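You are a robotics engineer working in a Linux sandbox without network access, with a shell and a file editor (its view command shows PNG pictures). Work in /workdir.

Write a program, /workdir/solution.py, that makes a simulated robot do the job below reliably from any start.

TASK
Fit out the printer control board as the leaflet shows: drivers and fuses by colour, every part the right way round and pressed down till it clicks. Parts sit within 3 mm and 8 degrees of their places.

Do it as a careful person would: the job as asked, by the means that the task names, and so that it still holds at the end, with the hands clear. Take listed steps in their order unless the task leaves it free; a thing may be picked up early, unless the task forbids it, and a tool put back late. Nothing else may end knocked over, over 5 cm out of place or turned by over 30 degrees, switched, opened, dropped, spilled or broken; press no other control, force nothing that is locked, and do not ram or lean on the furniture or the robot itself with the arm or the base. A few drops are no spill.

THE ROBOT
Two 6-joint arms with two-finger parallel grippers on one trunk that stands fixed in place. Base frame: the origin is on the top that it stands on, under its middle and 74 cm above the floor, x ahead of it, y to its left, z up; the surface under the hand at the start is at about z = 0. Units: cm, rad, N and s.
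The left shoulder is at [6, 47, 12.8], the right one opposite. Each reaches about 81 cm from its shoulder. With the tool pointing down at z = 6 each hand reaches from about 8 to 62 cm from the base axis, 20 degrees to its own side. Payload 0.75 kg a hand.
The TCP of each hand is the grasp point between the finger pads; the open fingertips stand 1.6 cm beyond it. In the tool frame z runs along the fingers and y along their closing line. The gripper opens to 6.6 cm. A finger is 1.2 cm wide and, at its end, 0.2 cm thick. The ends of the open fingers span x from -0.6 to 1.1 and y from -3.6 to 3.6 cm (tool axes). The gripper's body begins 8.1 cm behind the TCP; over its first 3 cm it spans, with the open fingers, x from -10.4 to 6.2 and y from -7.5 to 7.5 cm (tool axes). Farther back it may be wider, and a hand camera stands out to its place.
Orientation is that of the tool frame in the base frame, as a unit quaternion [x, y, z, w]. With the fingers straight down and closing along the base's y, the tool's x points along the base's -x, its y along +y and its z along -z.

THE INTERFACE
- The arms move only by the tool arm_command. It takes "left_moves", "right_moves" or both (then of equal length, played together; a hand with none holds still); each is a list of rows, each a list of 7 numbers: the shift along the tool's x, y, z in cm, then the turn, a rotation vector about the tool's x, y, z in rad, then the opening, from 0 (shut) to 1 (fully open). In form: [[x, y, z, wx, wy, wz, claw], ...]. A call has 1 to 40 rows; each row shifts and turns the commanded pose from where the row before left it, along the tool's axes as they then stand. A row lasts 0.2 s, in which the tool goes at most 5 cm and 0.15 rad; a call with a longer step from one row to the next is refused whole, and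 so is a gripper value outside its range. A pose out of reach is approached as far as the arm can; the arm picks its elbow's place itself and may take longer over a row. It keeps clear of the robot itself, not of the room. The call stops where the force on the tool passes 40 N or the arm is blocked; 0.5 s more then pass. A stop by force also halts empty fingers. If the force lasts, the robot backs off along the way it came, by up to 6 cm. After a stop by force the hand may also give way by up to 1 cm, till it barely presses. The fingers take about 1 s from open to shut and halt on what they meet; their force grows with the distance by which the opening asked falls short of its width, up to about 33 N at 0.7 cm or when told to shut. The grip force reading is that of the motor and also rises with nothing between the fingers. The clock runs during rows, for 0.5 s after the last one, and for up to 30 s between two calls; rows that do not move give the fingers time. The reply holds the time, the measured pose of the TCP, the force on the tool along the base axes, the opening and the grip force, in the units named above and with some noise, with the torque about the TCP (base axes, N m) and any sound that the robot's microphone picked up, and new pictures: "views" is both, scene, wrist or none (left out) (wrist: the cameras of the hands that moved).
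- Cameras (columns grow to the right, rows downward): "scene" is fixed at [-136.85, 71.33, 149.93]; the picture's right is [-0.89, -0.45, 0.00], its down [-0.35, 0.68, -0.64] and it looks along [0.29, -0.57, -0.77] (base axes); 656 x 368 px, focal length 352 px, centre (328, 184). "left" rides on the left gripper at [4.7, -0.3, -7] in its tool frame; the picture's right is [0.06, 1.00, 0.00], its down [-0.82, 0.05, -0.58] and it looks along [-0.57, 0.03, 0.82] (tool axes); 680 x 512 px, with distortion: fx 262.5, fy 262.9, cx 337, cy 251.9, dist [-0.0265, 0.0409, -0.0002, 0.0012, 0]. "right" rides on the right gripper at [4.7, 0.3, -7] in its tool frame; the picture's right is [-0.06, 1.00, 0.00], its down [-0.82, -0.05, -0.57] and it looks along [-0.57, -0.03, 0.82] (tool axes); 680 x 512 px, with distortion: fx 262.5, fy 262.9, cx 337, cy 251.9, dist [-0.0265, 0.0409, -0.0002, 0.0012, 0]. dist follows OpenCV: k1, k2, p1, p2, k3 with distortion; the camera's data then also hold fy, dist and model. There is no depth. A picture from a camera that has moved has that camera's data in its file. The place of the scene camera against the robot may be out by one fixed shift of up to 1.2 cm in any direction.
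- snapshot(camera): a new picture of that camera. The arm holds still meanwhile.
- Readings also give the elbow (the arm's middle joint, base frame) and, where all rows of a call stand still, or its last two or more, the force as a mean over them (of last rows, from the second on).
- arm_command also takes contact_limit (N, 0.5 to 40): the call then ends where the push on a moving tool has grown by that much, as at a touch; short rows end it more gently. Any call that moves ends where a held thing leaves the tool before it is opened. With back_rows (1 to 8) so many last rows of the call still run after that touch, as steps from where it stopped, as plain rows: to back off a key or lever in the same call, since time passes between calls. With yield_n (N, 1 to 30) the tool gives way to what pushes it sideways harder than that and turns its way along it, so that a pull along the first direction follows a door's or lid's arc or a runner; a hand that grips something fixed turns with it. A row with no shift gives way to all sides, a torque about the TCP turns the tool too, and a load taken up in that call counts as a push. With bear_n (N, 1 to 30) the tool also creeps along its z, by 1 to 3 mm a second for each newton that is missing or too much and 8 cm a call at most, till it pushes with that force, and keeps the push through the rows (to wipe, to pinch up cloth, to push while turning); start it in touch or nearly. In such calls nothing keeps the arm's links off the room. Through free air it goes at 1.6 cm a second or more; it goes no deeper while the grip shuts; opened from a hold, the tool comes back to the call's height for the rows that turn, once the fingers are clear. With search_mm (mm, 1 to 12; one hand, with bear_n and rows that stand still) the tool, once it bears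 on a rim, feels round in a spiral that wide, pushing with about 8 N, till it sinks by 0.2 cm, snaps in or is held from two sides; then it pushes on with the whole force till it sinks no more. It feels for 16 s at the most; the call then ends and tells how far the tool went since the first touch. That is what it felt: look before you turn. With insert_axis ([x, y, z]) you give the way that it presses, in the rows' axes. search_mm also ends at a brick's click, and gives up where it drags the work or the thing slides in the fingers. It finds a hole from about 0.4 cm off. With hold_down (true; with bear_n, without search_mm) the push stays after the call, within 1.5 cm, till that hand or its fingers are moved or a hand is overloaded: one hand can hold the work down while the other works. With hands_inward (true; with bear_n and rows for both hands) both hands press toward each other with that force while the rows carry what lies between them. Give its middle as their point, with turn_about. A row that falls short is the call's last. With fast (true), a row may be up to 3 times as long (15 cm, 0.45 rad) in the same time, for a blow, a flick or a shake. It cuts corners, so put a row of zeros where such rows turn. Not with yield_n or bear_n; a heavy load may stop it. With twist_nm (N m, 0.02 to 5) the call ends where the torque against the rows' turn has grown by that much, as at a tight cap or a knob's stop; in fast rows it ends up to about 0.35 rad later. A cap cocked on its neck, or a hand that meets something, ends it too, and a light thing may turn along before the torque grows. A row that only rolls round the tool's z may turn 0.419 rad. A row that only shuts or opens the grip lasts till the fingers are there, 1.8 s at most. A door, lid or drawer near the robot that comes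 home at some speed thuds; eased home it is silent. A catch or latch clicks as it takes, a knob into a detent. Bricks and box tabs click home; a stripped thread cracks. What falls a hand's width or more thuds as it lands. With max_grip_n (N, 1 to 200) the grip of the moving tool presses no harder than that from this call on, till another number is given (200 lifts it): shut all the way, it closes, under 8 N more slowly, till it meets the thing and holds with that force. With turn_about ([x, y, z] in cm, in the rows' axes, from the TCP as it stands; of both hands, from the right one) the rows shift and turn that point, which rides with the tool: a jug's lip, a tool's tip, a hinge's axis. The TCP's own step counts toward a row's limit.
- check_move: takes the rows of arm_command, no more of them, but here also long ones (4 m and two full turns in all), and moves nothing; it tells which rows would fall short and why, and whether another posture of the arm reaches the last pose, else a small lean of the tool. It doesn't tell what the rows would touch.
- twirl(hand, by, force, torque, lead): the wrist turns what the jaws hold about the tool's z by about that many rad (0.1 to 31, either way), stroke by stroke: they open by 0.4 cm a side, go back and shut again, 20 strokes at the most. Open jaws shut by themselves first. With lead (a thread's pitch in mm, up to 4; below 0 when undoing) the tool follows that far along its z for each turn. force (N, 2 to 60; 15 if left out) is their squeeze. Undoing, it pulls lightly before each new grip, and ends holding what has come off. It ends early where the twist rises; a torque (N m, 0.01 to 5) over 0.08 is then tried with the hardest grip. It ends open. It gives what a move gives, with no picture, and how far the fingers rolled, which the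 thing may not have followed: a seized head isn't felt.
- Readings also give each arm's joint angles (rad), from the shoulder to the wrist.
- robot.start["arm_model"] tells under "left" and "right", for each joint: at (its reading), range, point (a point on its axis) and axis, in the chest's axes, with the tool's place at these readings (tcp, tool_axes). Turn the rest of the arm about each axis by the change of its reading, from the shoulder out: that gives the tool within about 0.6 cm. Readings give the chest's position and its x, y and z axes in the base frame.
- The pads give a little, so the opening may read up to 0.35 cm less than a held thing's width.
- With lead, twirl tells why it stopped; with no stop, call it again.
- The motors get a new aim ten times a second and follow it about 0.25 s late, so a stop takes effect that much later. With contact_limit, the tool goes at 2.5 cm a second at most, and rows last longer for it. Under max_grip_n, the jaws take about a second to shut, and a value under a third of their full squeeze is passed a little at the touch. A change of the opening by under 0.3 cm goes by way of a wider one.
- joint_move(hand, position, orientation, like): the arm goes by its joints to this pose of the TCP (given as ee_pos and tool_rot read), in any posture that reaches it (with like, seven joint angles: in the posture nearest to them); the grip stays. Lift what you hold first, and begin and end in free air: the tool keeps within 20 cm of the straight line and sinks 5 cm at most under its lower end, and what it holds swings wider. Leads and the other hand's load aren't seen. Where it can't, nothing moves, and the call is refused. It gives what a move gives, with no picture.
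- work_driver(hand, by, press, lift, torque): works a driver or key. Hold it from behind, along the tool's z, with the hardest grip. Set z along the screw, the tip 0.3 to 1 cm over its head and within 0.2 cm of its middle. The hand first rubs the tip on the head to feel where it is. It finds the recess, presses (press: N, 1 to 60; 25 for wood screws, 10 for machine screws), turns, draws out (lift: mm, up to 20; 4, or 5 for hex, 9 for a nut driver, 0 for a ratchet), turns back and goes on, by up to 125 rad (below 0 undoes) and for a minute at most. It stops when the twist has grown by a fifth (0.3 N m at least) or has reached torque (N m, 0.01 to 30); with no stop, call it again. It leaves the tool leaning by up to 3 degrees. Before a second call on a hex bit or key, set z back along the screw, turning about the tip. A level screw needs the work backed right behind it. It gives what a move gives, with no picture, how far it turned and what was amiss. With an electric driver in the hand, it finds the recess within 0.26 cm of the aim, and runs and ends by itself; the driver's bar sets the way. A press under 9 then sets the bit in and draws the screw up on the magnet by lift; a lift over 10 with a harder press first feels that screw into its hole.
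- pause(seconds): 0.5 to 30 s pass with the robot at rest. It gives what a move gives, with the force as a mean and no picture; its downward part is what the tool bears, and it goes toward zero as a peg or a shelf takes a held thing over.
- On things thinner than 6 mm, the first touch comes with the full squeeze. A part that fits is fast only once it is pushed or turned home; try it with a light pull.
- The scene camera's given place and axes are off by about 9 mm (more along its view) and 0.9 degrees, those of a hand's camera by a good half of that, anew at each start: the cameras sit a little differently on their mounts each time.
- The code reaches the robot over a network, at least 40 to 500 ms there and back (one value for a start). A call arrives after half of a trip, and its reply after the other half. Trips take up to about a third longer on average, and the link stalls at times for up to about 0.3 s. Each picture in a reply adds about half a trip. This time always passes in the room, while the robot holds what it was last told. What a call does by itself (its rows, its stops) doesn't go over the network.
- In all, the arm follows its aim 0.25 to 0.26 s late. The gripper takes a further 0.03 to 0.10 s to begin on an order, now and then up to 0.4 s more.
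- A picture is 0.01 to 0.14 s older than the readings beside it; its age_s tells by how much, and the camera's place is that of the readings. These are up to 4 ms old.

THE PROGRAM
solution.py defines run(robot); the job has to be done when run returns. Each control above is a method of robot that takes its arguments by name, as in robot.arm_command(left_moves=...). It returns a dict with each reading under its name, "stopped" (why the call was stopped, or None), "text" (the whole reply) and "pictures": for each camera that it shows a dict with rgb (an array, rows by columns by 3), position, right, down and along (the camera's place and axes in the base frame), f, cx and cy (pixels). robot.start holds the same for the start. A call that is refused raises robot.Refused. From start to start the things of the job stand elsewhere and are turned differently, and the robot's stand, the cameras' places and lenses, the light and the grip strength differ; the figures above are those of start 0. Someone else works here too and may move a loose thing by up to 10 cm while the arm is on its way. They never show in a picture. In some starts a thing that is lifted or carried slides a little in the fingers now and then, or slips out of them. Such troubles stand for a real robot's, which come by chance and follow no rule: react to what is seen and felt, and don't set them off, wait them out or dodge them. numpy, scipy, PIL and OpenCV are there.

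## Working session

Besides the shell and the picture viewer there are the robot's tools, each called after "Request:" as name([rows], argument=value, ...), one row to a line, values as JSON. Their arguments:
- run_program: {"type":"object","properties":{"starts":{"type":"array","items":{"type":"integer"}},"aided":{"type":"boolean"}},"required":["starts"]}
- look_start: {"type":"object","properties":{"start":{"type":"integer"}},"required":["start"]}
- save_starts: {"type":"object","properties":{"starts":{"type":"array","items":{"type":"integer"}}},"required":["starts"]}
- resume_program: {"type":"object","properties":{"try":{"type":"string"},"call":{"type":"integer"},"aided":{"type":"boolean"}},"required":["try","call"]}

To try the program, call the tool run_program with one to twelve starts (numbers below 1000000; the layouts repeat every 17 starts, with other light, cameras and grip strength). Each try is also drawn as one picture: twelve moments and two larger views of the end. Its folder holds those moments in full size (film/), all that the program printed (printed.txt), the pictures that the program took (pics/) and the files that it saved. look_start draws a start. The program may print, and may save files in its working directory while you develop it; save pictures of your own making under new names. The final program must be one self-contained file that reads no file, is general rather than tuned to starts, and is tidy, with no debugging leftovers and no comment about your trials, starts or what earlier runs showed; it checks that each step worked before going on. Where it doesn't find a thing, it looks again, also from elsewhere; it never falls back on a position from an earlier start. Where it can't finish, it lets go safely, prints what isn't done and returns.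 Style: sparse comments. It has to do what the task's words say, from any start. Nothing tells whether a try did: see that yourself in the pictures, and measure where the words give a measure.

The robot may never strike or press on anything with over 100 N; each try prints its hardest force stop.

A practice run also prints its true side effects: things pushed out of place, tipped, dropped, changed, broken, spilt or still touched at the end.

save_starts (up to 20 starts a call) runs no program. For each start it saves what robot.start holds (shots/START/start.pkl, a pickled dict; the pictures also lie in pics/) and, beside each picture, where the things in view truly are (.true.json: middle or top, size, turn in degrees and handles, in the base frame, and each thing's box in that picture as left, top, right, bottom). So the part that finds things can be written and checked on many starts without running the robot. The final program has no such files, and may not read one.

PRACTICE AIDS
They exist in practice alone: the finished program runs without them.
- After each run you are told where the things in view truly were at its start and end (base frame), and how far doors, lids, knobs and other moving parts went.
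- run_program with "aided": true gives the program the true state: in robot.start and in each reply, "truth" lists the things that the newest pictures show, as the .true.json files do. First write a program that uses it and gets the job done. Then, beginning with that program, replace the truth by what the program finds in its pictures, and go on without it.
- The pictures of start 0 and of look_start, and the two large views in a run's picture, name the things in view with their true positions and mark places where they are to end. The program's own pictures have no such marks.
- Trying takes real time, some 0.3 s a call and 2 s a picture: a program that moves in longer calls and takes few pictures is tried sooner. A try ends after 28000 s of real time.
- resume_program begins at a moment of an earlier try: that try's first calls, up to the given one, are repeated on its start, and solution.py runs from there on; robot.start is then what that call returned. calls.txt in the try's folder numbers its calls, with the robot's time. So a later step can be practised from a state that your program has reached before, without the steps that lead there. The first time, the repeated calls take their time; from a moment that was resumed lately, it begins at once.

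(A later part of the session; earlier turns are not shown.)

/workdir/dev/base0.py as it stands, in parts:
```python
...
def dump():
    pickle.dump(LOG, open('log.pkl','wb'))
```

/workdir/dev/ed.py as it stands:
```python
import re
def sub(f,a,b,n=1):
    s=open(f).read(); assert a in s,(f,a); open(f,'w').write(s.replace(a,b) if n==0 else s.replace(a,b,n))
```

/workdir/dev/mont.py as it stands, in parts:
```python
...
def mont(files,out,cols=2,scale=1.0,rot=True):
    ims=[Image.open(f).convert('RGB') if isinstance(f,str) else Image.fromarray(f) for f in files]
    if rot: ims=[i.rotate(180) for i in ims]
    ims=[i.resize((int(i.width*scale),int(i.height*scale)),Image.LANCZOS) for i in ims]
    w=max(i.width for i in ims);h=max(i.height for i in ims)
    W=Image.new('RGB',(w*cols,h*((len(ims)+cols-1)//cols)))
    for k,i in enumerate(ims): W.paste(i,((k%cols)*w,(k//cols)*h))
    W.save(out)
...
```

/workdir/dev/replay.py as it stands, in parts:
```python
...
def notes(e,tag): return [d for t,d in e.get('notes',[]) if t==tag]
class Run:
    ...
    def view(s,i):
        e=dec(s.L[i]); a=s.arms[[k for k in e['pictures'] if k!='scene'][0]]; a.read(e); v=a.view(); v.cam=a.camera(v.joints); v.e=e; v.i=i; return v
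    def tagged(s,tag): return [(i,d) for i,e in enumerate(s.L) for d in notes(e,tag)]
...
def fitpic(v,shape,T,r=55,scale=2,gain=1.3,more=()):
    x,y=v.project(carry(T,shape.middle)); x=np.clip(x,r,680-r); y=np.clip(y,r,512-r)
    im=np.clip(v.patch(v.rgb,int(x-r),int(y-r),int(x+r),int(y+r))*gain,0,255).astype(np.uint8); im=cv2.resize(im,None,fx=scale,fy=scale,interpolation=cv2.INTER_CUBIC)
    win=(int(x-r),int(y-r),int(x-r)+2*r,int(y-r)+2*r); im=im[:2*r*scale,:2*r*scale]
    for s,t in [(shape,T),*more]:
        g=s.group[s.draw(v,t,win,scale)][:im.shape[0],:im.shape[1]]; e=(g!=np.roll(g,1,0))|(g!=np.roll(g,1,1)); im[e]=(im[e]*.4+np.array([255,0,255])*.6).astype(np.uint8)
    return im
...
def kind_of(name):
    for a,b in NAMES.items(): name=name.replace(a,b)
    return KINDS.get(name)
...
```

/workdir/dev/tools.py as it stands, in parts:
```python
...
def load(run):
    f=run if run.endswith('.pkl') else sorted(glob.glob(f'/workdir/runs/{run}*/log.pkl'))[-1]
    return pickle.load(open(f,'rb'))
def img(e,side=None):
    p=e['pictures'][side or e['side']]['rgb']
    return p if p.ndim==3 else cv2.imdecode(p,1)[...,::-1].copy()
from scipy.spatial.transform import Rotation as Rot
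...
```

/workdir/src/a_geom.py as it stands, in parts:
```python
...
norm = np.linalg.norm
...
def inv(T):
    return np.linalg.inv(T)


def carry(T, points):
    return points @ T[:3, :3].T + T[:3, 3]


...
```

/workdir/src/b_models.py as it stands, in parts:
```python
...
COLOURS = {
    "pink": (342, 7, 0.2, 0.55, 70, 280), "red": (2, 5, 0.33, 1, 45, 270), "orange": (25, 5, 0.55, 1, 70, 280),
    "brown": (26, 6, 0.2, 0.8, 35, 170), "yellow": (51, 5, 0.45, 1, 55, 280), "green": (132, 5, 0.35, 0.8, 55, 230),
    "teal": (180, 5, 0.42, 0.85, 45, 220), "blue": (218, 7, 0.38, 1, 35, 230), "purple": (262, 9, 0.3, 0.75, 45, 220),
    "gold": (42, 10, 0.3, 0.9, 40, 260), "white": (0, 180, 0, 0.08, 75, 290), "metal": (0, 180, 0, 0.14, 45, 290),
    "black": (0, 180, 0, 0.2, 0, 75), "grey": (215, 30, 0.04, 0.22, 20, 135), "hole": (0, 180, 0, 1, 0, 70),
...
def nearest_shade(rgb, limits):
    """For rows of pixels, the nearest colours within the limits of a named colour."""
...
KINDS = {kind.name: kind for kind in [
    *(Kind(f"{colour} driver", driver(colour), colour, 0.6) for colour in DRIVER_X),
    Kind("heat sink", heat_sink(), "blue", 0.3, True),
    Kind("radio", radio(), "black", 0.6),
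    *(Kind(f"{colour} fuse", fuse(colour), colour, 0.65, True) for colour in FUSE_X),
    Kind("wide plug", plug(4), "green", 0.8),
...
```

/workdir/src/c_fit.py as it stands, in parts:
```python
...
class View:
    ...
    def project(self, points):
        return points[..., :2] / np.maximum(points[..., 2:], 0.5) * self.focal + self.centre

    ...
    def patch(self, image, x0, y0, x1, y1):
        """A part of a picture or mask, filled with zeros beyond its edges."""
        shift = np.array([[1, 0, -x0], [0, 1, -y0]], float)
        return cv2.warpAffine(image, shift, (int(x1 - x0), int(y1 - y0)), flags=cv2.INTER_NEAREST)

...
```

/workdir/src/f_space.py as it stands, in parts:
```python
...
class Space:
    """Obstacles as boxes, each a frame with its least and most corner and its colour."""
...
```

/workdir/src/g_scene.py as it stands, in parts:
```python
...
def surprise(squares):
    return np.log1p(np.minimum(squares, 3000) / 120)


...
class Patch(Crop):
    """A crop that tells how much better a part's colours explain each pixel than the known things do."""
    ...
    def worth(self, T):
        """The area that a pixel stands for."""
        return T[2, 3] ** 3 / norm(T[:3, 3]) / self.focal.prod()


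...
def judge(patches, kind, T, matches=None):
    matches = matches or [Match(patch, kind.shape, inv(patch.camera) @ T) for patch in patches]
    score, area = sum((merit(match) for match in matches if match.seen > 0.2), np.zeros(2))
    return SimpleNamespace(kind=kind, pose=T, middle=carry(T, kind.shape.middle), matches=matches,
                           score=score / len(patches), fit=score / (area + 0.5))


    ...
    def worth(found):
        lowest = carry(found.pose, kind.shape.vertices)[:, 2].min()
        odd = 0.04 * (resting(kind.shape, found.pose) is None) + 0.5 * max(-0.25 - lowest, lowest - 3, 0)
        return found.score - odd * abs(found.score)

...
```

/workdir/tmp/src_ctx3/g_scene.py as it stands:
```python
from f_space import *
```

```bash
cd /workdir; cat > dev/ed1.py <<'E'
from ed import *
sub('dev/tools.py',"""    return p if p.ndim==3""","""    if isinstance(p,str): return cv2.imread(p)[...,::-1].copy()
    return p if p.ndim==3""")
sub('dev/tools.py',"""f'/workdir/runs/{run}*/log.pkl'))[-1]""","""f'/workdir/runs/{run}*/[ls][ol]*.pkl'))[-1]""")
E
./py dev/ed1.py; cat > tmp/a1.py <<'E'
from replay import *
for r in ('021_start21','021_start23'):
    L=load(r); print(r,len(L))
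    for i,e in enumerate(L):
        for d in notes(e,'settle'):
            if d['left']==3 or (r[-2:]=='21' and 250<i<256):
                side='left' if 'left_moves' in e['args'] else 'right'
                print(i,side[0],d['left'],'miss',d['miss']*(10,10,10,57,57,57),'bias',d['bias']*1000,'q3 %.2f'%e[side+'_joint angles'][3])
    print([ (i,e['call']) for i,e in enumerate(L) if e['call']=='joint_move'])
E
./py tmp/a1.py | sed 's/\(\.[0-9]\)[0-9]*/\1/g; s/  */ /g' | head -110
```

```text
021_start21 2791
28 l 3 miss [-0.2 0.2 0.2 0.0 -0.0 -0.1] bias [ 0.3 2.5 1.0 -0.9 0.7 -0.4] q3 2.2
252 l 3 miss [ 1.0 -0.7 -3.9 0.4 -0.0 -0.2] bias [ -1.3 12. -12. -2.6 12. -0.8] q3 0.6
253 l 2 miss [ 2.2 -2.3 5.0 0.1 -0.1 -0.2 ] bias [ -2.2 12. -12. -2.2 12. -5.5] q3 0.7
254 l 1 miss [ 1.4 -2.9 4.1 0.1 -0.4 0.2] bias [ -0.1 12. -12. -5.2 12. 0.9] q3 0.6
255 l 0 miss [ 2.0 -2.6 4.3 0.3 -0.6 0.0] bias [ -0.1 12. -12. -6.4 12. 2.1] q3 0.6
260 l 3 miss [ 1.5 -2.1 3.5 -0.4 -0.2 -0.0] bias [ -0.5 12. -12. -4.8 12. -1.4] q3 0.8
268 l 3 miss [-0.3 -1.5 -0.0 0.3 0.0 -0.3] bias [ 0.9 12. -12. -3.1 12. -0.3] q3 0.9
276 l 3 miss [ 1.2 -1.4 1.8 -0.1 -0.1 -0.2] bias [ -2.6 12. -12. -1.2 12. -0.8] q3 0.8
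337 l 3 miss [-0.5 -0.9 0.7 -0.0 -0.1 0.0] bias [-2.0 3.7 -3.8 -4.9 2.0 -4.8] q3 1.4
487 l 3 miss [ 2.2 -1.4 0.8 0.1 -0.1 -0.2] bias [ -0.1 12. -12. -2.6 5.9 -12. ] q3 1.9
757 l 3 miss [ 2.0 -3.7 0.5 -0.6 -0.6 -0.6] bias [ -7.5 12. -4.8 -1.6 -12. -12. ] q3 1.8
767 l 3 miss [ 1.7 -6.0 -0.1 -0.8 -0.5 -0.3] bias [ -4.2 12. -8.1 -2.2 -12. -11.8] q3 1.8
816 r 3 miss [ 2.3 1.7 -0.0 0.3 -0.2 -0.1] bias [-6.0 8.3 3.3 -3.7 -6.9 -0.3] q3 1.5
984 l 3 miss [ 1.8 -1.9 -3.1 0.3 0.2 -0.6] bias [ 1.4 12. -12. 0.1 2.4 -12. ] q3 1.6
1010 l 3 miss [ 0.9 -2.1 1.4 -0.1 0.0 -0.4] bias [ -2.1 12. -12. -2.3 -4.9 -12. ] q3 1.3
1027 l 3 miss [ 1.4 -1.8 -0.5 0.0 -0.1 -0.4] bias [ 0.9 12. -12. -0.8 7.7 -12. ] q3 1.2
1046 r 3 miss [ 1.7 3.7 -1.6 1.0 -0.2 0.2] bias [-10.4 12. 12. -11.6 -12. -1.1] q3 2.3
1075 r 3 miss [-0.1 0.9 1.2 0.7 -0.2 -0.4] bias [ -6.5 9.0 6.6 -12. -5.6 12. ] q3 1.7
1092 r 3 miss [-0.2 -0.7 -0.8 -0.3 -0.0 -0.3] bias [-4.6 8.8 1.6 -6.8 -3.4 3.6] q3 1.8
1111 r 3 miss [ 0.7 -0.4 -0.1 0.0 0.2 -0.2] bias [-9.8 1.6 9.0 -3.3 -6.4 -4.8] q3 1.2
1161 r 3 miss [ 0.7 -0.1 -0.3 -0.1 -0.3 0.3 ] bias [ -6.0 0.9 12. -4.8 -12. -3.6] q3 1.4
1181 r 3 miss [ 2.8 1.9 -0.4 0.2 -0.5 -0.3] bias [-7.7 5.2 7.3 -3.6 -9.8 -0.6 ] q3 1.6
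1204 r 3 miss [ 1.8 1.3 0.1 0.6 0.0 -0.0 ] bias [ -9.4 -2.1 12. -1.6 -10.7 1.7] q3 1.4
1226 r 3 miss [ 0.0 -0.7 -0.0 0.1 0.1 -0.0] bias [-10.2 -1.7 12. -0.4 -12. -6.2] q3 1.5
1247 r 3 miss [ 2.4 1.0 -2.3 0.3 -0.3 0.1] bias [-10.5 3.2 11.0 2.1 -12. -7.6] q3 1.5
1268 r 3 miss [ 1.1 1.4 0.2 0.4 -0.2 0.0] bias [-8.5 -0.9 11.9 -2.9 -8.1 2.1 ] q3 1.3
1290 r 3 miss [ 1.2 0.4 -1.4 0.1 -0.3 -0.0] bias [ -9.1 1.8 12. -4.8 -11.1 1.1] q3 1.6
1311 r 3 miss [ 1.3 1.6 -1.2 0.4 -0.4 0.0] bias [ -7.1 0.5 12. -4.3 -12. 5.1] q3 1.8
1337 r 3 miss [-1.1 2.0 -1.7 0.3 0.2 -0.0] bias [-3.9 7.4 7.9 0.0 -5.9 11.5] q3 2.0
1393 r 3 miss [ 1.1 0.2 1.0 0.4 -0.4 -0.0] bias [-10.5 -1.4 12. 12. -8.9 -12. ] q3 1.5
1498 r 3 miss [ 0.4 2.0 -0.5 0.8 -0.1 -0.3] bias [ -1.0 5.6 12. 12. -12. -12. ] q3 2.5
1538 r 3 miss [-0.5 0.5 -4.9 -0.1 -0.2 0.4] bias [ -4.4 -0.3 12. -6.1 -10.3 10.4] q3 1.1
1579 r 3 miss [ 0.6 2.3 -1.9 0.3 -0.2 -0.3] bias [-6.6 6.7 7.9 1.9 -8.4 -2.3] q3 1.6
1600 r 3 miss [ 3.7 1.7 -0.3 0.8 -0.7 -0.4] bias [ -6.7 2.6 12. 12. -12. -12. ] q3 2.1
1667 r 3 miss [ 0.9 0.3 -3.1 0.5 -0.3 -0.4] bias [ -8.0 -8.0 12. -2.7 -12. 6.4] q3 1.3
1966 r 3 miss [ 2.3 0.4 -1.8 0.3 -1.0 0.1] bias [ -9.9 -2.3 12. 6.4 -12. -2.2] q3 2.1
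2020 r 3 miss [ 1.7 4.5 -0.7 0.8 -0.5 -0.0] bias [ -0.0 4.6 5.5 -10.2 -12. 12. ] q3 1.4
2075 r 3 miss [-0.5 0.3 1.1 0.6 -0.0 -0.5] bias [ 1.2 -0.0 10.7 -5.7 -12. 12. ] q3 1.4
2131 r 3 miss [ 1.2 4.7 -0.7 1.1 -0.5 -0.1] bias [ -1.4 4.9 10.9 -4.1 -12. 9.7] q3 1.4
2187 r 3 miss [ 1.4 6.8 2.3 1.5 -0.4 -0.3] bias [ 1.8 3.5 4.7 -4.8 -12. 12. ] q3 1.4
2241 r 3 miss [ 1.1 6.0 -0.5 1.5 -0.4 -0.4] bias [ 4.0 9.1 12. -6.4 -12. 12. ] q3 1.4
2291 r 3 miss [ 2.1 4.5 -3.2 1.2 -0.2 -0.5] bias [ 2.0 6.0 12. -6.6 -12. 12. ] q3 1.0
2299 r 3 miss [ 2.2 4.2 -3.0 1.2 -0.5 -0.4] bias [ 4.5 4.4 12. -10.3 -12. 12. ] q3 1.0
2330 r 3 miss [ 1.2 5.2 -4.2 1.4 -0.9 -0.7] bias [ 9.8 8.9 12. -0.9 -12. 12. ] q3 2.0
2338 r 3 miss [ 2.6 4.0 -3.4 1.6 -0.7 -0.8] bias [ 8.5 8.6 12. 0.0 -12. 12. ] q3 2.0
2346 r 3 miss [ 4.1 3.6 -3.4 1.4 -0.9 -0.8] bias [ 7.9 12. 12. 1.0 -12. 12. ] q3 2.1
2355 r 3 miss [ 1.8 4.3 -4.2 1.2 -0.7 -1.5] bias [ 5.8 11.7 12. 1.1 -12. 12. ] q3 1.9
2363 r 3 miss [ 2.3 2.0 -5.3 1.0 -0.8 -0.6 ] bias [ 3.9 5.7 12. 12. -12. 9.2] q3 1.8
2393 r 3 miss [ 0.9 3.7 -4.5 1.0 -0.7 -0.6] bias [ 1.3 7.4 12. 12. -12. -0.9] q3 1.5
2475 r 3 miss [ 4.1 -0.1 2.4 1.1 -1.0 -1.8] bias [ 5.3 12. 5.3 -12. -1.5 12. ] q3 1.8
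2498 l 3 miss [ 2.1 -3.0 1.0 -0.6 -0.4 -0.7] bias [ -2.5 8.3 0.1 -8.0 -9.6 -12. ] q3 1.8
[(1, 'joint_move'), (2, 'joint_move')]
021_start23 2104
32 l 3 miss [ 0.1 0.1 0.6 -0.0 -0.2 0.0 ] bias [-0.7 4.0 -3.9 -3.8 -0.2 2.7] q3 1.4
287 r 3 miss [ 1.1 2.3 1.5 0.5 -0.0 -0.0] bias [ -5.3 12. -12. 1.6 -0.7 -7.2] q3 1.2
295 r 3 miss [ 1.3 1.0 -0.2 0.0 -0.1 0.3] bias [ -4.5 12. -12. 1.3 0.9 -9.8] q3 1.2
324 l 3 miss [ 0.9 -3.6 -0.0 -0.4 -0.0 -0.3] bias [ 0.0 12. -12. 2.3 7.0 -4.1] q3 1.4
577 r 3 miss [ 4.9 2.8 -6.1 0.2 -0.3 0.4] bias [-12. 12. -12. -7.8 3.6 -12. ] q3 0.8
650 r 3 miss [ 2.6 4.1 3.2 0.4 -0.3 0.1] bias [ -8.2 12. -12. -5.1 12. -10.2] q3 0.7
658 r 3 miss [ 2.1 2.9 1.8 0.1 -0.0 0.1] bias [ -7.9 12. -12. -3.6 12. -7.4] q3 0.7
666 r 3 miss [ 2.3 3.4 3.7 0.4 -0.6 0.4] bias [ -7.5 12. -12. -3.1 12. -10.8] q3 0.9
722 r 3 miss [ 2.3 1.8 2.1 0.2 -0.0 -0.0] bias [-12. 12. -12. -3.1 12. -11.1] q3 1.0
778 r 3 miss [ 1.6 0.6 2.0 0.2 -0.1 -0.0] bias [-12. 3.3 -2.1 -5.9 1.1 -12. ] q3 1.5
887 r 3 miss [ 2.8 1.2 2.2 0.4 0.0 -0.4 ] bias [-12. 8.5 -7.6 -2.4 -0.5 -11.5] q3 1.3
904 r 3 miss [ 3.4 1.6 2.4 0.4 -0.2 -0.0] bias [-12. 9.4 -8.1 -7.6 -0.1 -12. ] q3 1.6
934 r 3 miss [ 2.5 0.6 1.5 0.1 -0.0 -0.3] bias [-12. 7.7 -9.8 -10.8 -6.5 -8.2 ] q3 1.5
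950 r 3 miss [ 4.0 -2.9 -3.5 -0.6 -0.0 0.1 ] bias [-12. 10.8 -8.8 -6.6 -2.0 -12. ] q3 2.2
958 r 3 miss [ 3.0 -1.4 -2.8 -0.1 0.2 -0.3] bias [-12. 8.7 -5.9 -1.1 -5.8 -12. ] q3 2.2
984 r 3 miss [ 4.1 -2.3 1.1 -0.0 -0.0 -0.3] bias [-12. 5.5 -3.5 -12. -11.9 -7.6 ] q3 1.8
1013 r 3 miss [ 0.9 0.5 -0.0 -0.0 0.0 0.0] bias [-12. 12. -12. -2.2 2.8 -8.7] q3 1.6
1034 l 3 miss [ 0.0 -0.6 1.0 -0.0 0.2 -0.2 ] bias [-2.3 2.0 1.8 1.9 -1.9 -8.1] q3 1.4
1122 r 3 miss [ 1.1 0.3 -2.7 0.0 0.2 -0.0] bias [-12. 12. -7.9 -4.6 -12. -6.7] q3 2.6
1133 r 3 miss [ 2.3 -1.2 -0.3 0.1 -0.2 0.0] bias [-12. 7.6 -5.5 -0.4 8.8 -12. ] q3 1.9
1393 r 3 miss [ 2.7 -0.9 -0.6 0.1 0.1 0.1] bias [ 9.8 10.9 -12. 3.4 7.9 12. ] q3 2.2
1444 r 3 miss [ 3.7 1.8 -2.3 -0.6 0.1 -0.7] bias [-12. 12. -12. -12. 12. -0.0] q3 2.0
1453 r 3 miss [ 4.8 2.8 0.1 -0.1 0.1 -0.5] bias [-12. 12. -12. -12. 12. -1.7] q3 1.9
1461 r 3 miss [ 4.0 -0.5 -1.8 -0.6 0.1 -0.6] bias [-12. 8.8 -5.6 -12. 9.1 -7.9] q3 2.0
1470 r 3 miss [ 6.8 2.1 0.0 -0.0 -0.3 -0.5] bias [-12. 12. -12. -12. 9.7 -6.9] q3 2.0
1478 r 3 miss [ 4.3 1.5 -2.4 -0.3 0.0 -0.1] bias [-12. 12. -12. -12. 12. -8.3] q3 2.0
1487 r 3 miss [ 4.7 3.6 -0.0 0.1 -0.1 -0.5] bias [-12. 12. -12. -12. 12. 2.9] q3 1.9
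1495 r 3 miss [ 4.4 -0.1 -3.2 -0.3 0.2 -0.4] bias [-12. 12. -8.8 -9.5 7.4 -12. ] q3 2.0
1505 r 3 miss [ 5.5 2.1 0.4 0.0 -0.1 -0.7] bias [-12. 12. -8.5 -12. 8.0 -5.8] q3 2.0
1513 r 3 miss [ 6.0 -0.0 1.0 0.0 -0.0 -0.5] bias [-12. 3. 3.2 -6.9 2.0 -12. ] q3 2.2
1521 r 3 miss [-2.3 0.2 -7.2 -0.6 1.2 0.2] bias [-10.2 12. -12. 0.9 12. -10.1] q3 1.6
1530 r 3 miss [ 4.4 2.0 0.3 0.2 -0.6 0.0] bias [-12. 12. -12. -2.3 5.9 -6.9] q3 1.5
1545 l 3 miss [ 1.2 -3.6 1.9 -0.3 -0.4 0.2] bias [ -0.7 10.8 -12. -2.5 0.7 6.8] q3 1.4
1619 l 3 miss [ 1.5 -1.1 4.5 -0.1 -0.5 0.0] bias [-0.5 -3.2 0.4 -7.8 -6.8 5.3 ] q3 0.7
1672 r 3 miss [ 3.3 2.3 2.7 0.4 0.2 -0.2 ] bias [-12. 11.5 -12. -3.6 6.7 -12. ] q3 1.4
1699 r 3 miss [ 6.0 4.2 3.2 0.4 -0.5 0.1] bias [-12. 12. -12. -2.3 12. -10.1] q3 0.9
1707 r 3 miss [ 5.2 2.4 1.7 0.3 -0.3 0.1] bias [-12. 12. -12. -5.5 12. -8.7 ] q3 0.9
1716 r 3 miss [ 1.6 4.1 2.8 0.3 -0.5 -0.0] bias [ -7.9 12. -12. -2.0 12. -2.8] q3 1.1
1724 r 3 miss [ 4.8 0.7 -0.0 0.0 -0.0 -0.5] bias [-12. 12. -12. -2.1 12. -6.9] q3 1.0
1732 r 3 miss [ 6.1 2.3 2.3 0.3 -0.1 -0.0] bias [-12. 12. -12. -2.1 12. -11.8] q3 1.0
1740 r 3 miss [ 4.9 0.3 0.1 -0.0 -0.2 -0.1] bias [-12. 12. -12. -3.6 12. -8.3] q3 0.9
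1748 r 3 miss [ 7.0 1.9 0.8 0.7 -0.1 -0.6] bias [-12. 12. -12. 0.2 12. -4.1] q3 0.9
1756 r 3 miss [ 3.3 -2.4 0.2 -0.2 0.1 -0.5] bias [-12. 12. -12. 0.7 12. -12. ] q3 1.1
1764 r 3 miss [ 9.8 -0.2 -5.8 -0.0 -0.3 0.0] bias [-12. 12. -12. -4.7 12. 12. ] q3 0.7
1772 r 3 miss [ 4.4 -0.6 -0.0 -0.0 -0.1 -0.0] bias [-12. 12. -12. -2.9 12. -12. ] q3 1.4
1781 r 3 miss [ 1.1 -4.1 -7.7 -0.9 0.8 -0.0] bias [-12. 12. -12. -7.3 12. -7.0] q3 1.4
1789 r 3 miss [-2.7 7.8 -3.5 0.3 0.0 1. ] bias [ 1.7 12. -12. 5.6 1.2 -12. ] q3 1.5
1797 r 3 miss [ 5.3 -4.3 -10.8 -0.2 0.4 -0.3] bias [-12. 12. -12. -6.0 -6.0 -12. ] q3 1.3
1805 r 3 miss [ 4.8 1.6 -0.0 0.4 -0.3 -0.0] bias [-12. 12. -12. -1.9 10.6 -12. ] q3 1.3
1814 r 3 miss [ 3.2 -0.1 1.1 0.1 0.0 -0.5] bias [-12. 12. -12. 1.3 7.5 -5.0] q3 1.4
1823 r 3 miss [ 2.9 -2.7 -3.3 -0.6 0.0 -0.0] bias [-12. 9.9 -12. 7.1 0.2 -12. ] q3 1.9
1831 r 3 miss [ 3.1 -2.9 -3.4 -0.6 0.0 0.0] bias [-12. 10.1 -12. 11.3 -0.3 -12. ] q3 1.9
1839 r 3 miss [ 4.0 -2.0 0.9 -0.3 -0.3 -0.0] bias [-12. 12. -12. 4.5 -2.1 -12. ] q3 1.9
1863 l 3 miss [ 1.8 -1.4 1.3 -0.2 -0.2 -0.2 ] bias [-2.8 11.4 -6.4 -2.2 -1.0 -3.9 ] q3 1.6
1895 r 3 miss [ 7.8 -0.5 -5.7 -0.1 -0.0 -0.7] bias [-12. 12. -12. -0.5 12. -9.0] q3 0.6
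[(1, 'joint_move'), (2, 'joint_move'), (339, 'joint_move')]
```

```bash
cd /workdir; tail -qn1 runs/021_start*/printed.txt; cat > tmp/a2.py <<'E'
from replay import *
for r in sorted(glob.glob('runs/0*/log.pkl'))[-14:-4]+glob.glob('runs/021*/slim.pkl'):
    L=load(r)
    j=[(round(L[i]['time_s']-L[i-1]['time_s'],1),round(e.get('real',0),1),e[e['args']['hand']+'_width']) for i,e in enumerate(L) if e.get('call')=='joint_move' and i]
    print(r,len(L),j[:8], 'sim',L[-1]['time_s'])
    if 'slim' in r:
        A=np.array([[1,len(e['pictures']),e['time_s']-L[i-1]['time_s'],len(e['args'].get('left_moves',e['args'].get('right_moves',[])))] for i,e in enumerate(L) if i]); b=np.array([e['real'] for e in L[1:]])
        print(np.linalg.lstsq(A,b,rcond=None)[0],A.sum(0),b.sum())
E
./py tmp/a2.py
```

```text
calls 2791 pics 1637 real 13670 cpu 2812
calls 2104 pics 1256 real 10623 cpu 2315
calls 2383 pics 1325 real 11923 cpu 2322
calls 1888 pics 1259 real 11294 cpu 2439
runs/013_start5/log.pkl 61 [(1.8, 1.1, 6.6), (1.9, 1.0, 6.62), (0.8, 1.1, 0.0), (0.8, 0.5, 0.0)] sim 127.4
runs/014_start5/log.pkl 8 [] sim 95.6
runs/015_start5/log.pkl 10 [] sim 117.5
runs/016_start12/log.pkl 11 [] sim 159.7
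runs/017_start0/log.pkl 36 [(1.9, 1.9, 6.62), (1.7, 1.6, 6.6), (2.2, 2.0, 6.62)] sim 59.9
runs/017_start1/log.pkl 149 [(1.7, 1.2, 6.62), (2.4, 1.6, 6.59), (1.6, 1.2, 6.59), (1.1, 1.3, 6.59)] sim 280.9
runs/017_start2/log.pkl 36 [(1.8, 1.2, 6.61), (1.9, 1.2, 6.58), (1.6, 1.0, 6.61)] sim 58.6
runs/018_start5/log.pkl 7 [] sim 142.4
runs/019_start2/log.pkl 7 [] sim 128.1
runs/020_start5/log.pkl 10 [(0.9, 0.7, 3.21), (1.9, 1.9, 3.21)] sim 129.6
runs/021_start21/slim.pkl 2791 [(1.9, 1.6, 6.61), (2.0, 1.2, 6.58)] sim 9969.7
[0.688 0.717 0.603 0.05 ] [ 2790.   1634.   9969.7 29562. ] 10592.389371871948
runs/021_start26/slim.pkl 2383 [(1.8, 1.7, 6.61), (1.8, 1.1, 6.62), (0.8, 1.2, 3.62)] sim 8451.8
[0.835 0.757 0.644 0.037] [ 2382.   1322.   8451.8 25041. ] 9348.675522565842
runs/021_start23/slim.pkl 2104 [(1.9, 1.3, 6.59), (1.8, 1.0, 6.6), (0.8, 1.1, 1.97)] sim 7617.1
[0.429 0.903 0.661 0.044] [ 2103.   1253.   7617.1 22435. ] 8063.706020593643
runs/021_start34/slim.pkl 1888 [(2.0, 1.6, 6.6), (2.0, 1.6, 6.59), (1.1, 1.6, 1.78), (1.3, 1.7, 1.95), (1.1, 1.7, 1.8), (1.0, 1.9, 1.54), (1.2, 1.4, 0.0)] sim 8145.2
[0.703 0.73  0.639 0.052] [ 1887.   1256.   8145.2 22010. ] 8583.386857509613
```

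```bash
cd /workdir; cat dev/mont.py; cat dev/t_close.py; cat >> dev/replay.py <<'E'
def show(v,kind,T,more=(),size=260):
    c=inv(v.camera); p=carry(c@T,kind.shape.middle); r=int(v.focal[0]*(norm(kind.shape.size)/2+0.9)/p[2]); s=max(1,round(size/2/r))
    a=fitpic(v,kind.shape,c@T,r,s,1.25,[(sh,c@t) for sh,t in more]); x,y=v.project(p); x=np.clip(x,r,680-r); y=np.clip(y,r,512-r)
    b=np.clip(v.patch(v.rgb,int(x-r),int(y-r),int(x+r),int(y+r))*1.25,0,255).astype(np.uint8)
    return [cv2.resize(z,(size,size),interpolation=cv2.INTER_CUBIC) for z in(b,a)]
E
cat > tmp/a3.py <<'E'
from replay import *
R=Run('021_start21'); ims=[]
for tag,i in (('held',31),('check',37),('exam',41),('check',351),('check',500),('exam',354)):
    d=notes(R.L[i],tag)[0]
    for k in d['views']: ims+=show(R.view(k),KINDS[d['kind']],d['found'])
print(len(ims)); mont(ims[:20],'tmp/m.png',4)
E
./py tmp/a3.py
```

```text
import sys
from PIL import Image
def mont(files,out,cols=2,scale=1.0,rot=True):
    ims=[Image.open(f).convert('RGB') if isinstance(f,str) else Image.fromarray(f) for f in files]
    if rot: ims=[i.rotate(180) for i in ims]
    ims=[i.resize((int(i.width*scale),int(i.height*scale)),Image.LANCZOS) for i in ims]
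    w=max(i.width for i in ims);h=max(i.height for i in ims)
    W=Image.new('RGB',(w*cols,h*((len(ims)+cols-1)//cols)))
    for k,i in enumerate(ims): W.paste(i,((k%cols)*w,(k//cols)*h))
    W.save(out)
if __name__=='__main__':
    mont(sys.argv[4:],sys.argv[1],int(sys.argv[2]),float(sys.argv[3]))
from replay import *
from g_scene import *
import time
TABLE=(np.eye(4),(-50,-99,-5),(99,99,0),'mat')
def world(B,T,skip):
    bs=[TABLE]+[b for s in [PLATE,CAPACITORS,*CHIPS,*SOCKETS.values()] for b in s.placed(B)]
    for t in T:
        k=kind_of(t['name'])
        if t['name'] in('driver holder','fuse holder'): bs+=HOLDERS[t['name'][0]=='f'].placed(on_table(*t['centre'][:2],t['yaw']*DEG))
        elif k and norm(np.subtract(t['centre'],skip))>1: bs.append((frame(t['centre'],rot(t['yaw']*DEG*Z)),-k.shape.size/2,k.shape.size/2,k.colour))
    return Space(bs)
def tilt(T): return np.arccos(T[2,2].clip(-1,1))/DEG
if __name__=='__main__':
  ims=[]; rng=np.random.default_rng(0); LS=load('data/layouts.pkl')
  for n in sys.argv[1].split(','):
    R=Run('data/011_start%s.pkl'%n); G={}
    for i,d in R.tagged('part'): G.setdefault(d['name'],(d['truth'],[]))[1].append(i)
    for name,(t,ii) in G.items():
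        kind=kind_of(t['name'])
        if not kind or len(ii)<2 or (sys.argv[2:] and not any(w in name for w in sys.argv[2:])): continue
        vs=[R.view(i) for i in ii]; s=''; t0=time.process_time(); P=[]; sp=world(R.B,LS[int(n)],t['centre'])
        for a,b in list(zip(vs,vs[2:]+vs[:2]))[:4]:
            u=min([u for u in a.e['truth'] if u['name']==t['name']]+[t],key=lambda u:norm(np.subtract(u['centre'],t['centre']))+(u is t)*12)
            c=np.array(u['centre'])
            f=recognise([a,b],kind,c+rng.uniform(-.4,.4,3)+(.3,0,0),sp,True); P.append(f.pose); e=((f.middle-c)*10).round().astype(int); an=kind.turn_between(f.pose,P[0])/DEG
            bad=an>8 or abs(tilt(f.pose)-u['tilt'])>8 or abs(e).max()>9
            s+=' |%s%.1f %.2f'%('%s t%d a%d '%(e,tilt(f.pose),an)*int(bad),f.fit,f.lead)
            if bad: ims+=[fitpic(v,kind.shape,inv(v.camera)@f.pose,40) for v in(a,b)]
        print(n,kind.name,u['tilt'],s,'%.1fs'%((time.process_time()-t0)/len(P)),flush=True)
  if ims: mont(ims[:32],'tmp/m%s.png'%n,8)
22
```

View /workdir/tmp/m.png

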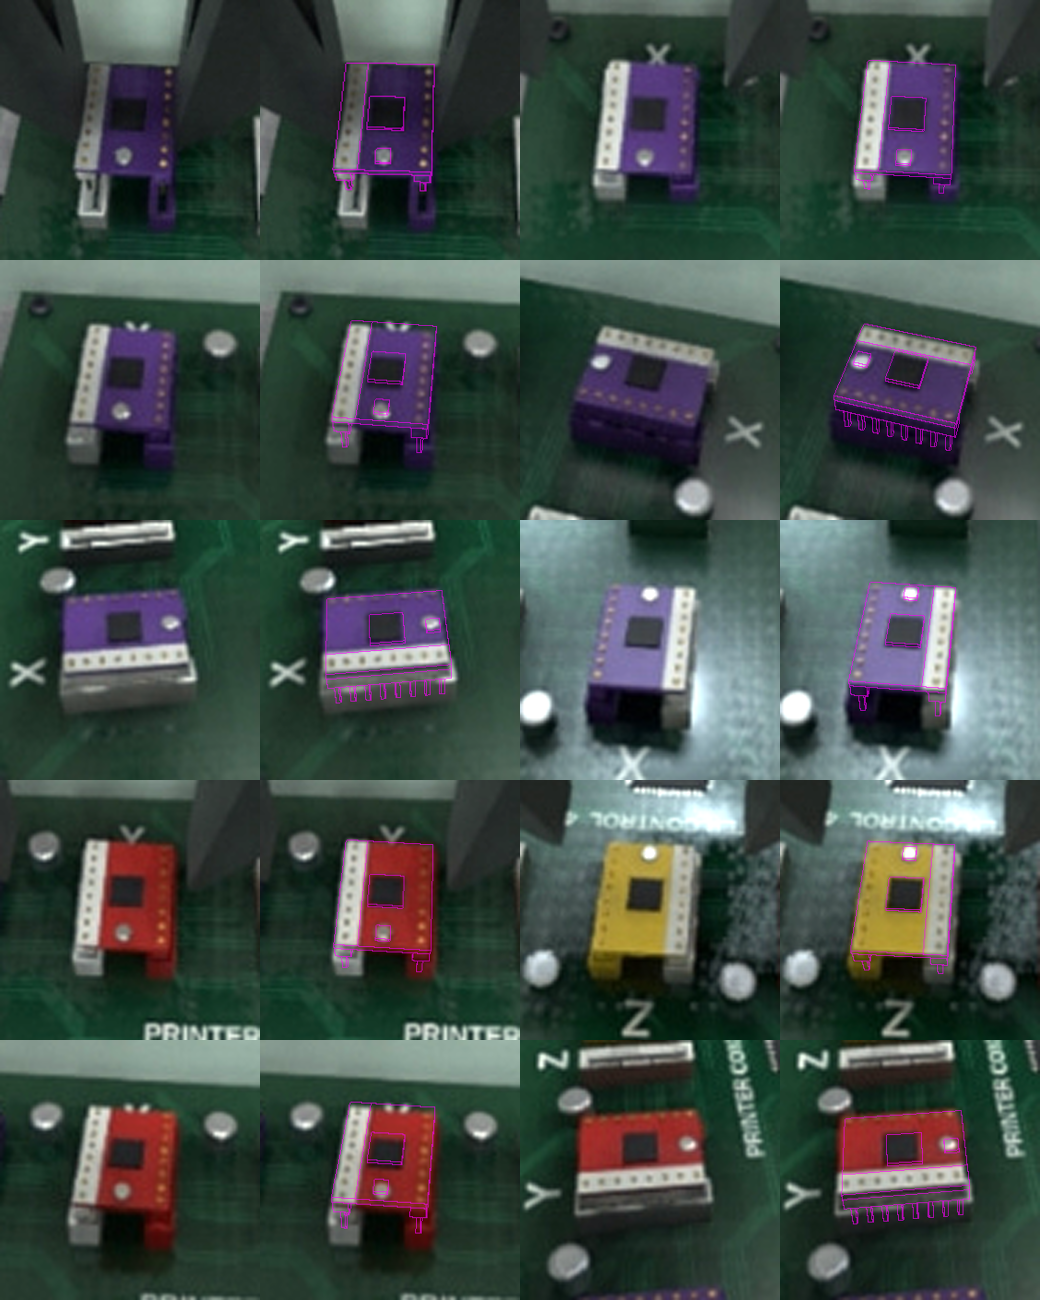

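```bash
cd /workdir; cat >> dev/replay.py <<'E'
def truth_at(L,i,kind,p):
    for e in L[i::-1][:40]:
        c=[t for t in e.get('truth') or [] if kind_of(t['name']) is kind]
        if c: return min(c,key=lambda t:norm(t['centre']-p))
E
cat > tmp/a4.py <<'E'
from replay import *
from g_scene import *
def terms(match,kind):
    (x0, y0, x1, y1), near, view = match.window, match.pixels, match.view
    cover, outside = match.cover[near][:, 1:], match.cover[..., 0]
    allowed = nearest_shade(match.paints[None], [COLOURS[colour] for colour in match.shape.colours])[0]
    miss = surprise(((match.residual + cover @ (match.paints - allowed)) ** 2).sum(1))
    share = np.minimum(3 * cover @ [0.15 if colour == "mirror" else 1 for colour in match.shape.colours], 1)
    beyond = np.ones_like(view.clear); beyond[y0:y1, x0:x1] = outside > 0.9
    beside = beyond & (cv2.distanceTransform(beyond, cv2.DIST_L2, 3) < view.halo * view.pixels)
    ag=tot=0
    for c in kind.telling:
        w=(cover@[c==k for k in match.shape.colours])>0.85
        ag+=(view.miss(c)[y0:y1,x0:x1][near][w]<0.7).sum(); tot+=w.sum()
    return np.array([share@view.strange[y0:y1, x0:x1][near],share@miss,(view.likely*beside).sum(),cover.sum(),ag,tot])*view.worth(match.T)
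out=[]
for r in sys.argv[1:]:
    R=Run('021_start'+r); seen={}
    for tag in('exam','pre','check','held'):
        for i,d in R.tagged(tag):
            kind=KINDS[d['kind']]; mid=carry(d['found'],kind.shape.middle); key=(tag,d['kind'],len(d['views']),*mid.round())
            if key in seen: continue
            seen[key]=1; t=truth_at(R.L,i,kind,mid); sp=Space(d['boxes'])
            P=[Patch(R.view(k),kind,mid,40,sp) for k in d['views']]; f=judge(P,kind,d['found'])
            s=sum((terms(m,kind) for m in f.matches if m.seen>.2),np.zeros(6))
            out.append((r,i,tag,d['kind'],99 if t is None else norm(mid-t['centre']),*(s[:3]/(s[3]+.5)),s[4]/(s[5]+.1),f.fit))
pickle.dump(out,open('tmp/terms%s.pkl'%sys.argv[1],'wb'))
E
(./py tmp/a4.py 21 23 & ./py tmp/a4.py 26 34; wait); cat > tmp/a5.py <<'E'
import pickle,numpy as np
o=pickle.load(open('tmp/terms21.pkl','rb'))+pickle.load(open('tmp/terms26.pkl','rb'))
f=lambda a:'/'.join('%.2f'%x for x in np.percentile(a,(0,10,50,90,100)))
for k in dict.fromkeys(x[3] for x in o):
    for good in(1,0):
        a=np.array([x[5:] for x in o if x[3]==k and (x[4]<1.0)==good])
        if len(a): print('%-13s %d n=%3d gain %s halo %s agree %s'%(k,good,len(a),f(a[:,0]-a[:,1]),f(a[:,2]),f(a[:,3])))
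E
./py tmp/a5.py
```

```text
purple driver 1 n= 32 gain -0.45/-0.23/0.30/1.33/1.59 halo 0.00/0.00/0.09/0.53/2.04 agree 0.64/0.70/0.94/0.96/0.97
purple driver 0 n=  6 gain -0.66/-0.53/0.00/0.26/0.29 halo 0.00/0.00/0.73/1.45/1.62 agree 0.00/0.00/0.19/0.76/0.80
red driver    1 n= 41 gain -0.36/-0.24/1.27/1.93/2.09 halo 0.00/0.00/0.19/0.64/1.02 agree 0.68/0.90/0.94/0.96/0.97
red driver    0 n=  9 gain -1.72/-1.65/-0.42/0.00/0.00 halo 0.00/0.00/0.17/2.13/2.65 agree 0.00/0.00/0.04/0.32/0.34
yellow driver 1 n= 26 gain -0.61/0.02/0.88/1.74/1.79 halo 0.00/0.00/0.17/0.65/1.73 agree 0.77/0.90/0.94/0.95/0.97
yellow driver 0 n= 16 gain -0.55/-0.45/0.01/0.53/0.62 halo 0.21/0.44/0.79/2.23/3.43 agree 0.09/0.13/0.59/0.66/0.67
pink driver   1 n= 45 gain -0.46/-0.17/0.89/1.45/2.03 halo 0.00/0.00/0.02/0.74/1.55 agree 0.60/0.79/0.94/0.97/0.98
pink driver   0 n= 17 gain -2.15/-2.00/-0.58/0.00/0.10 halo 0.00/0.00/0.99/1.86/3.43 agree 0.00/0.00/0.18/0.44/0.48
heat sink     1 n=119 gain -0.30/0.63/1.30/1.88/2.07 halo 0.00/0.00/0.07/0.41/0.84 agree 0.63/0.80/0.94/0.98/0.99
heat sink     0 n=  5 gain -1.62/-1.00/0.36/0.46/0.48 halo 0.63/0.79/1.11/1.60/1.70 agree 0.03/0.27/0.68/0.79/0.84
radio         1 n= 18 gain 0.37/0.46/0.78/1.20/1.22 halo 0.00/0.00/0.24/0.85/0.89 agree 0.82/0.90/0.96/0.96/0.98
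radio         0 n=  6 gain 0.08/0.15/0.28/0.33/0.34 halo 0.19/0.20/0.23/0.28/0.30 agree 0.11/0.12/0.51/0.61/0.62
brown fuse    1 n= 53 gain -0.55/-0.24/0.88/1.51/1.70 halo 0.00/0.00/0.12/0.31/0.89 agree 0.04/0.77/0.89/0.97/0.98
brown fuse    0 n= 47 gain -0.28/-0.02/0.43/0.99/1.88 halo 0.00/0.00/0.45/1.23/4.84 agree 0.00/0.00/0.26/0.78/0.91
red fuse      1 n= 47 gain -0.68/-0.41/0.78/1.91/2.28 halo 0.00/0.00/0.02/0.08/0.30 agree 0.08/0.71/0.93/0.97/0.98
red fuse      0 n=  7 gain -1.15/-0.99/0.44/1.71/1.74 halo 0.00/0.02/0.04/0.22/0.26 agree 0.00/0.14/0.59/0.96/0.96
blue fuse     1 n= 44 gain -0.80/-0.18/0.66/1.99/2.07 halo 0.00/0.00/0.13/0.49/0.95 agree 0.43/0.56/0.91/0.97/0.98
blue fuse     0 n= 29 gain -0.73/-0.41/-0.04/0.15/0.73 halo 0.00/0.00/0.13/0.52/0.99 agree 0.00/0.00/0.29/0.86/0.90
wide plug     1 n= 57 gain -0.90/0.09/1.57/2.15/2.39 halo 0.00/0.00/0.09/0.29/0.40 agree 0.30/0.87/0.96/0.98/0.99
wide plug     0 n= 43 gain -0.92/-0.70/-0.14/0.47/1.01 halo 0.00/0.03/0.12/0.46/0.88 agree 0.00/0.07/0.47/0.73/0.84
narrow plug   1 n= 47 gain -0.02/0.04/1.27/1.75/2.08 halo 0.00/0.00/0.09/0.22/0.34 agree 0.37/0.88/0.94/0.97/0.99
narrow plug   0 n= 29 gain -1.17/-0.01/0.98/1.49/1.62 halo 0.05/0.10/0.17/0.51/0.72 agree 0.29/0.59/0.78/0.87/0.90
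relay         1 n= 34 gain 0.30/1.26/2.17/2.41/2.50 halo 0.00/0.00/0.01/0.06/0.14 agree 0.60/0.82/0.97/0.98/0.98
relay         0 n=  5 gain -1.60/-1.39/1.15/2.19/2.21 halo 0.00/0.00/0.01/0.11/0.17 agree 0.06/0.09/0.84/0.96/0.97
stick         1 n= 24 gain 0.03/0.35/1.26/1.53/2.00 halo 0.00/0.00/0.02/0.11/0.12 agree 0.46/0.50/0.96/0.98/0.99
card          1 n= 21 gain -0.81/-0.59/-0.19/0.06/0.13 halo 0.00/0.00/0.01/0.07/0.10 agree 0.77/0.85/0.96/0.98/0.98
card          0 n=  5 gain -0.69/-0.59/-0.38/0.13/0.15 halo 0.03/0.04/0.05/0.11/0.13 agree 0.91/0.91/0.93/0.94/0.95
```

```bash
cd /workdir; for s in 21 23 26 34; do echo == $s; grep " card" runs/021_start$s/out.txt | grep -v stock | head -12 | cut -c1-150; done; cat > tmp/a3.py <<'E'
from replay import *
ims=[]
for r in('21','23','26','34'):
    R=Run('021_start'+r)
    for tag in('exam','pre'):
        for i,d in [x for x in R.tagged(tag) if x[1]['kind']=='card'][:1]:
            for k in d['views']: ims+=show(R.view(k),KINDS[d['kind']],d['found'],size=200)
    while len(ims)%6: ims.append(ims[0]*0)
print(len(ims)); mont(ims,'tmp/m.png',6)
E
./py tmp/a3.py
```

```text
== 21
2524 exam card fit -0.15 d [-1.8 1.7 1.7] 1 lead 1.45 at [25.6 19.1 2.4] t1 err [4.7 -2.7 1.6] T5 y1
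2549 TROUBLE card not found
2553 exam card fit 0.03 d [2.9 0.1 1.2] 2 lead 0.95 at [25.5 19.2 2.3] t2 err [4.0 -2.5 1.2] T5 y1
2554 exam card fit 0.03 d [2.7 0.6 1.3] 3 lead 2.78 at [25.5 19.2 2.3] t3 err [3.9 -2.0 1.2] T5 y0
2555 exam card fit -0.17 d [3.1 0.5 -0.8] 1 lead 2.21 at [25.5 19.2 2.1] t0 err [4.3 -2.0 -0.8] T5 y1
2580 TROUBLE card not found
2584 exam card fit 0.18 d [3.5 -0.0 -0.2] 0 lead 1.04 at [25.6 19.1 2.2] t0 err [4.6 -2.8 -0.2] T5 y0
2585 exam card fit 0.10 d [3.1 0.6 0.2] 2 lead 0.68 at [25.5 19.2 2.2] t2 err [4.2 -2.3 0.2] T5 y0
2586 exam card fit -0.32 d [2.2 1.2 0.5] 5 lead 1.77 at [25.4 19.2 2.2] t5 err [3.3 -1.6 0.5] T5 y1
2611 TROUBLE card not found
2615 exam card fit -0.22 d [3.5 -0.0 1.5] 1 lead 1.32 at [25.6 19.1 2.3] t1 err [4.5 -2.8 1.5] T5 y0
2640 TROUBLE card not found
== 23
1881 exam card fit 0.21 d [-4.6 4.2 -6.9] 76 lead 0.32 at [26.0 15.3 1.5] t76 err [-3.3 2.2 -7.0] T0 y-3
1882 exam card fit 0.26 d [-1.0 4.1 -0.2] 3 lead 1.66 at [26.3 15.3 2.2] t1 err [0.3 2.0 -0.2] T0 y0
1883 exam card fit 0.20 d [-0.9 4.4 -0.3] 3 lead 0.97 at [26.3 15.3 2.2] t1 err [0.4 2.4 -0.3] T0 y0
1883 plan card right 3.55 tip [-3.1 0.0 21.5] dir [-0.4 0.0 -0.9] w 0.20 1.30
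1885 pre card fit -0.20 d [-0.0 0.4 -0.0] 1 err [0.4 2.8 -0.3] T0 y0
1885 TROUBLE card it has moved
1889 exam card fit 0.17 d [-0.3 -0.5 0.4] 1 lead 0.40 at [26.3 15.3 2.2] t2 err [0.1 1.9 0.0] T0 y0
1890 exam card fit 0.21 d [0.1 -0.4 -0.0] 1 lead 1.21 at [26.4 15.3 2.2] t2 err [0.6 2.0 -0.4] T0 y1
1891 exam card fit 0.12 d [0.3 -0.2 -0.1] 0 lead 0.78 at [26.4 15.3 2.2] t1 err [0.7 2.2 -0.4] T0 y1
1891 plan card right 3.36 tip [-3.1 0.0 21.5] dir [-0.4 0.0 -0.9] w 0.20 1.30
1893 pre card fit 0.11 d [0.0 1.5 -0.1] 1 err [0.7 3.7 -0.6] T0 y0
1898 TROUBLE card the fingers met something
== 26
2272 exam card fit 0.24 d [6.6 -6.3 -0.4] 3 lead 2.30 at [21.5 18.1 2.2] t2 err [-1.8 -0.1 -0.5] T0 y1
2273 exam card fit 0.17 d [6.5 -6.1 -0.2] 3 lead 2.86 at [21.5 18.1 2.2] t2 err [-1.9 0.1 -0.3] T0 y1
2274 exam card fit 0.15 d [6.6 -5.4 -0.1] 3 lead 2.49 at [21.5 18.2 2.2] t2 err [-1.9 0.8 -0.2] T0 y1
2274 plan card left 2.63 tip [1.6 0.0 19.6] dir [0.3 0.0 -1.0] w 0.20 1.30
2275 pre card fit -0.31 d [-0.1 0.4 0.2] 1 err [-1.9 1.2 0.0] T0 y1
2275 TROUBLE card it has moved
2278 exam card fit 0.18 d [-2.1 1.5 1.6] 14 lead 0.63 at [21.3 18.3 2.3] t15 err [-4.0 2.2 1.5] T0 y-5
2279 exam card fit 0.28 d [-0.2 -0.4 0.2] 0 lead 1.93 at [21.5 18.1 2.2] t2 err [-2.0 0.4 0.0] T0 y1
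2280 exam card fit 0.31 d [0.4 -0.0 0.2] 0 lead 1.35 at [21.6 18.2 2.2] t2 err [-1.5 0.8 0.0] T0 y1
2280 plan card left 2.78 tip [1.8 0.0 21.3] dir [0.1 0.0 -1.0] w 0.20 1.30
2281 pre card fit -0.14 d [-0.1 -0.2 0.1] 1 err [-1.6 0.6 0.1] T0 y1
2281 TROUBLE card it has moved
== 34
1759 exam card fit -0.48 d [4.7 -7.5 2.9] 178 lead 0.05 at [27.5 16.1 2.5] t160 err [11.5 -7.9 2.8] T3 y-49
1765 exam card fit -0.14 d [10.0 -1.9 -0.7] 96 lead 0.90 at [27.0 17.1 2.1] t2 err [6.0 1.6 -0.8] T3 y1
1786 TROUBLE card not found
1790 exam card fit 0.53 d [-0.9 0.0 0.4] 2 lead 0.23 at [26.8 17.0 2.2] t2 err [4.1 0.7 0.4] T3 y-0
1790 plan card left 3.74 tip [2.1 0.0 22.2] dir [0.5 0.0 -0.9] w 0.20 1.30
1791 pre card fit -0.84 d [0.8 -3.0 -0.1] 1 err [4.9 -2.3 0.3] T3 y-2
1791 TROUBLE card it has moved
1794 exam card fit -0.19 d [0.4 -1.5 -0.8] 3 lead 0.19 at [26.9 16.8 2.2] t2 err [4.5 -0.8 -0.4] T3 y1
1800 exam card fit -0.21 d [0.1 -0.5 1.4] 1 lead 1.01 at [26.9 16.8 2.2] t2 err [4.6 -0.7 -0.4] T3 y1
1802 exam card fit -0.15 d [8.9 -4.2 -0.3] 96 lead 0.95 at [26.9 16.8 2.2] t2 err [4.9 -0.7 -0.3] T3 y1
1823 TROUBLE card not found
1827 exam card fit 0.51 d [-0.7 0.1 1.6] 2 lead 0.24 at [26.8 17.0 2.4] t2 err [4.5 0.6 1.6] T3 y-1
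24
```

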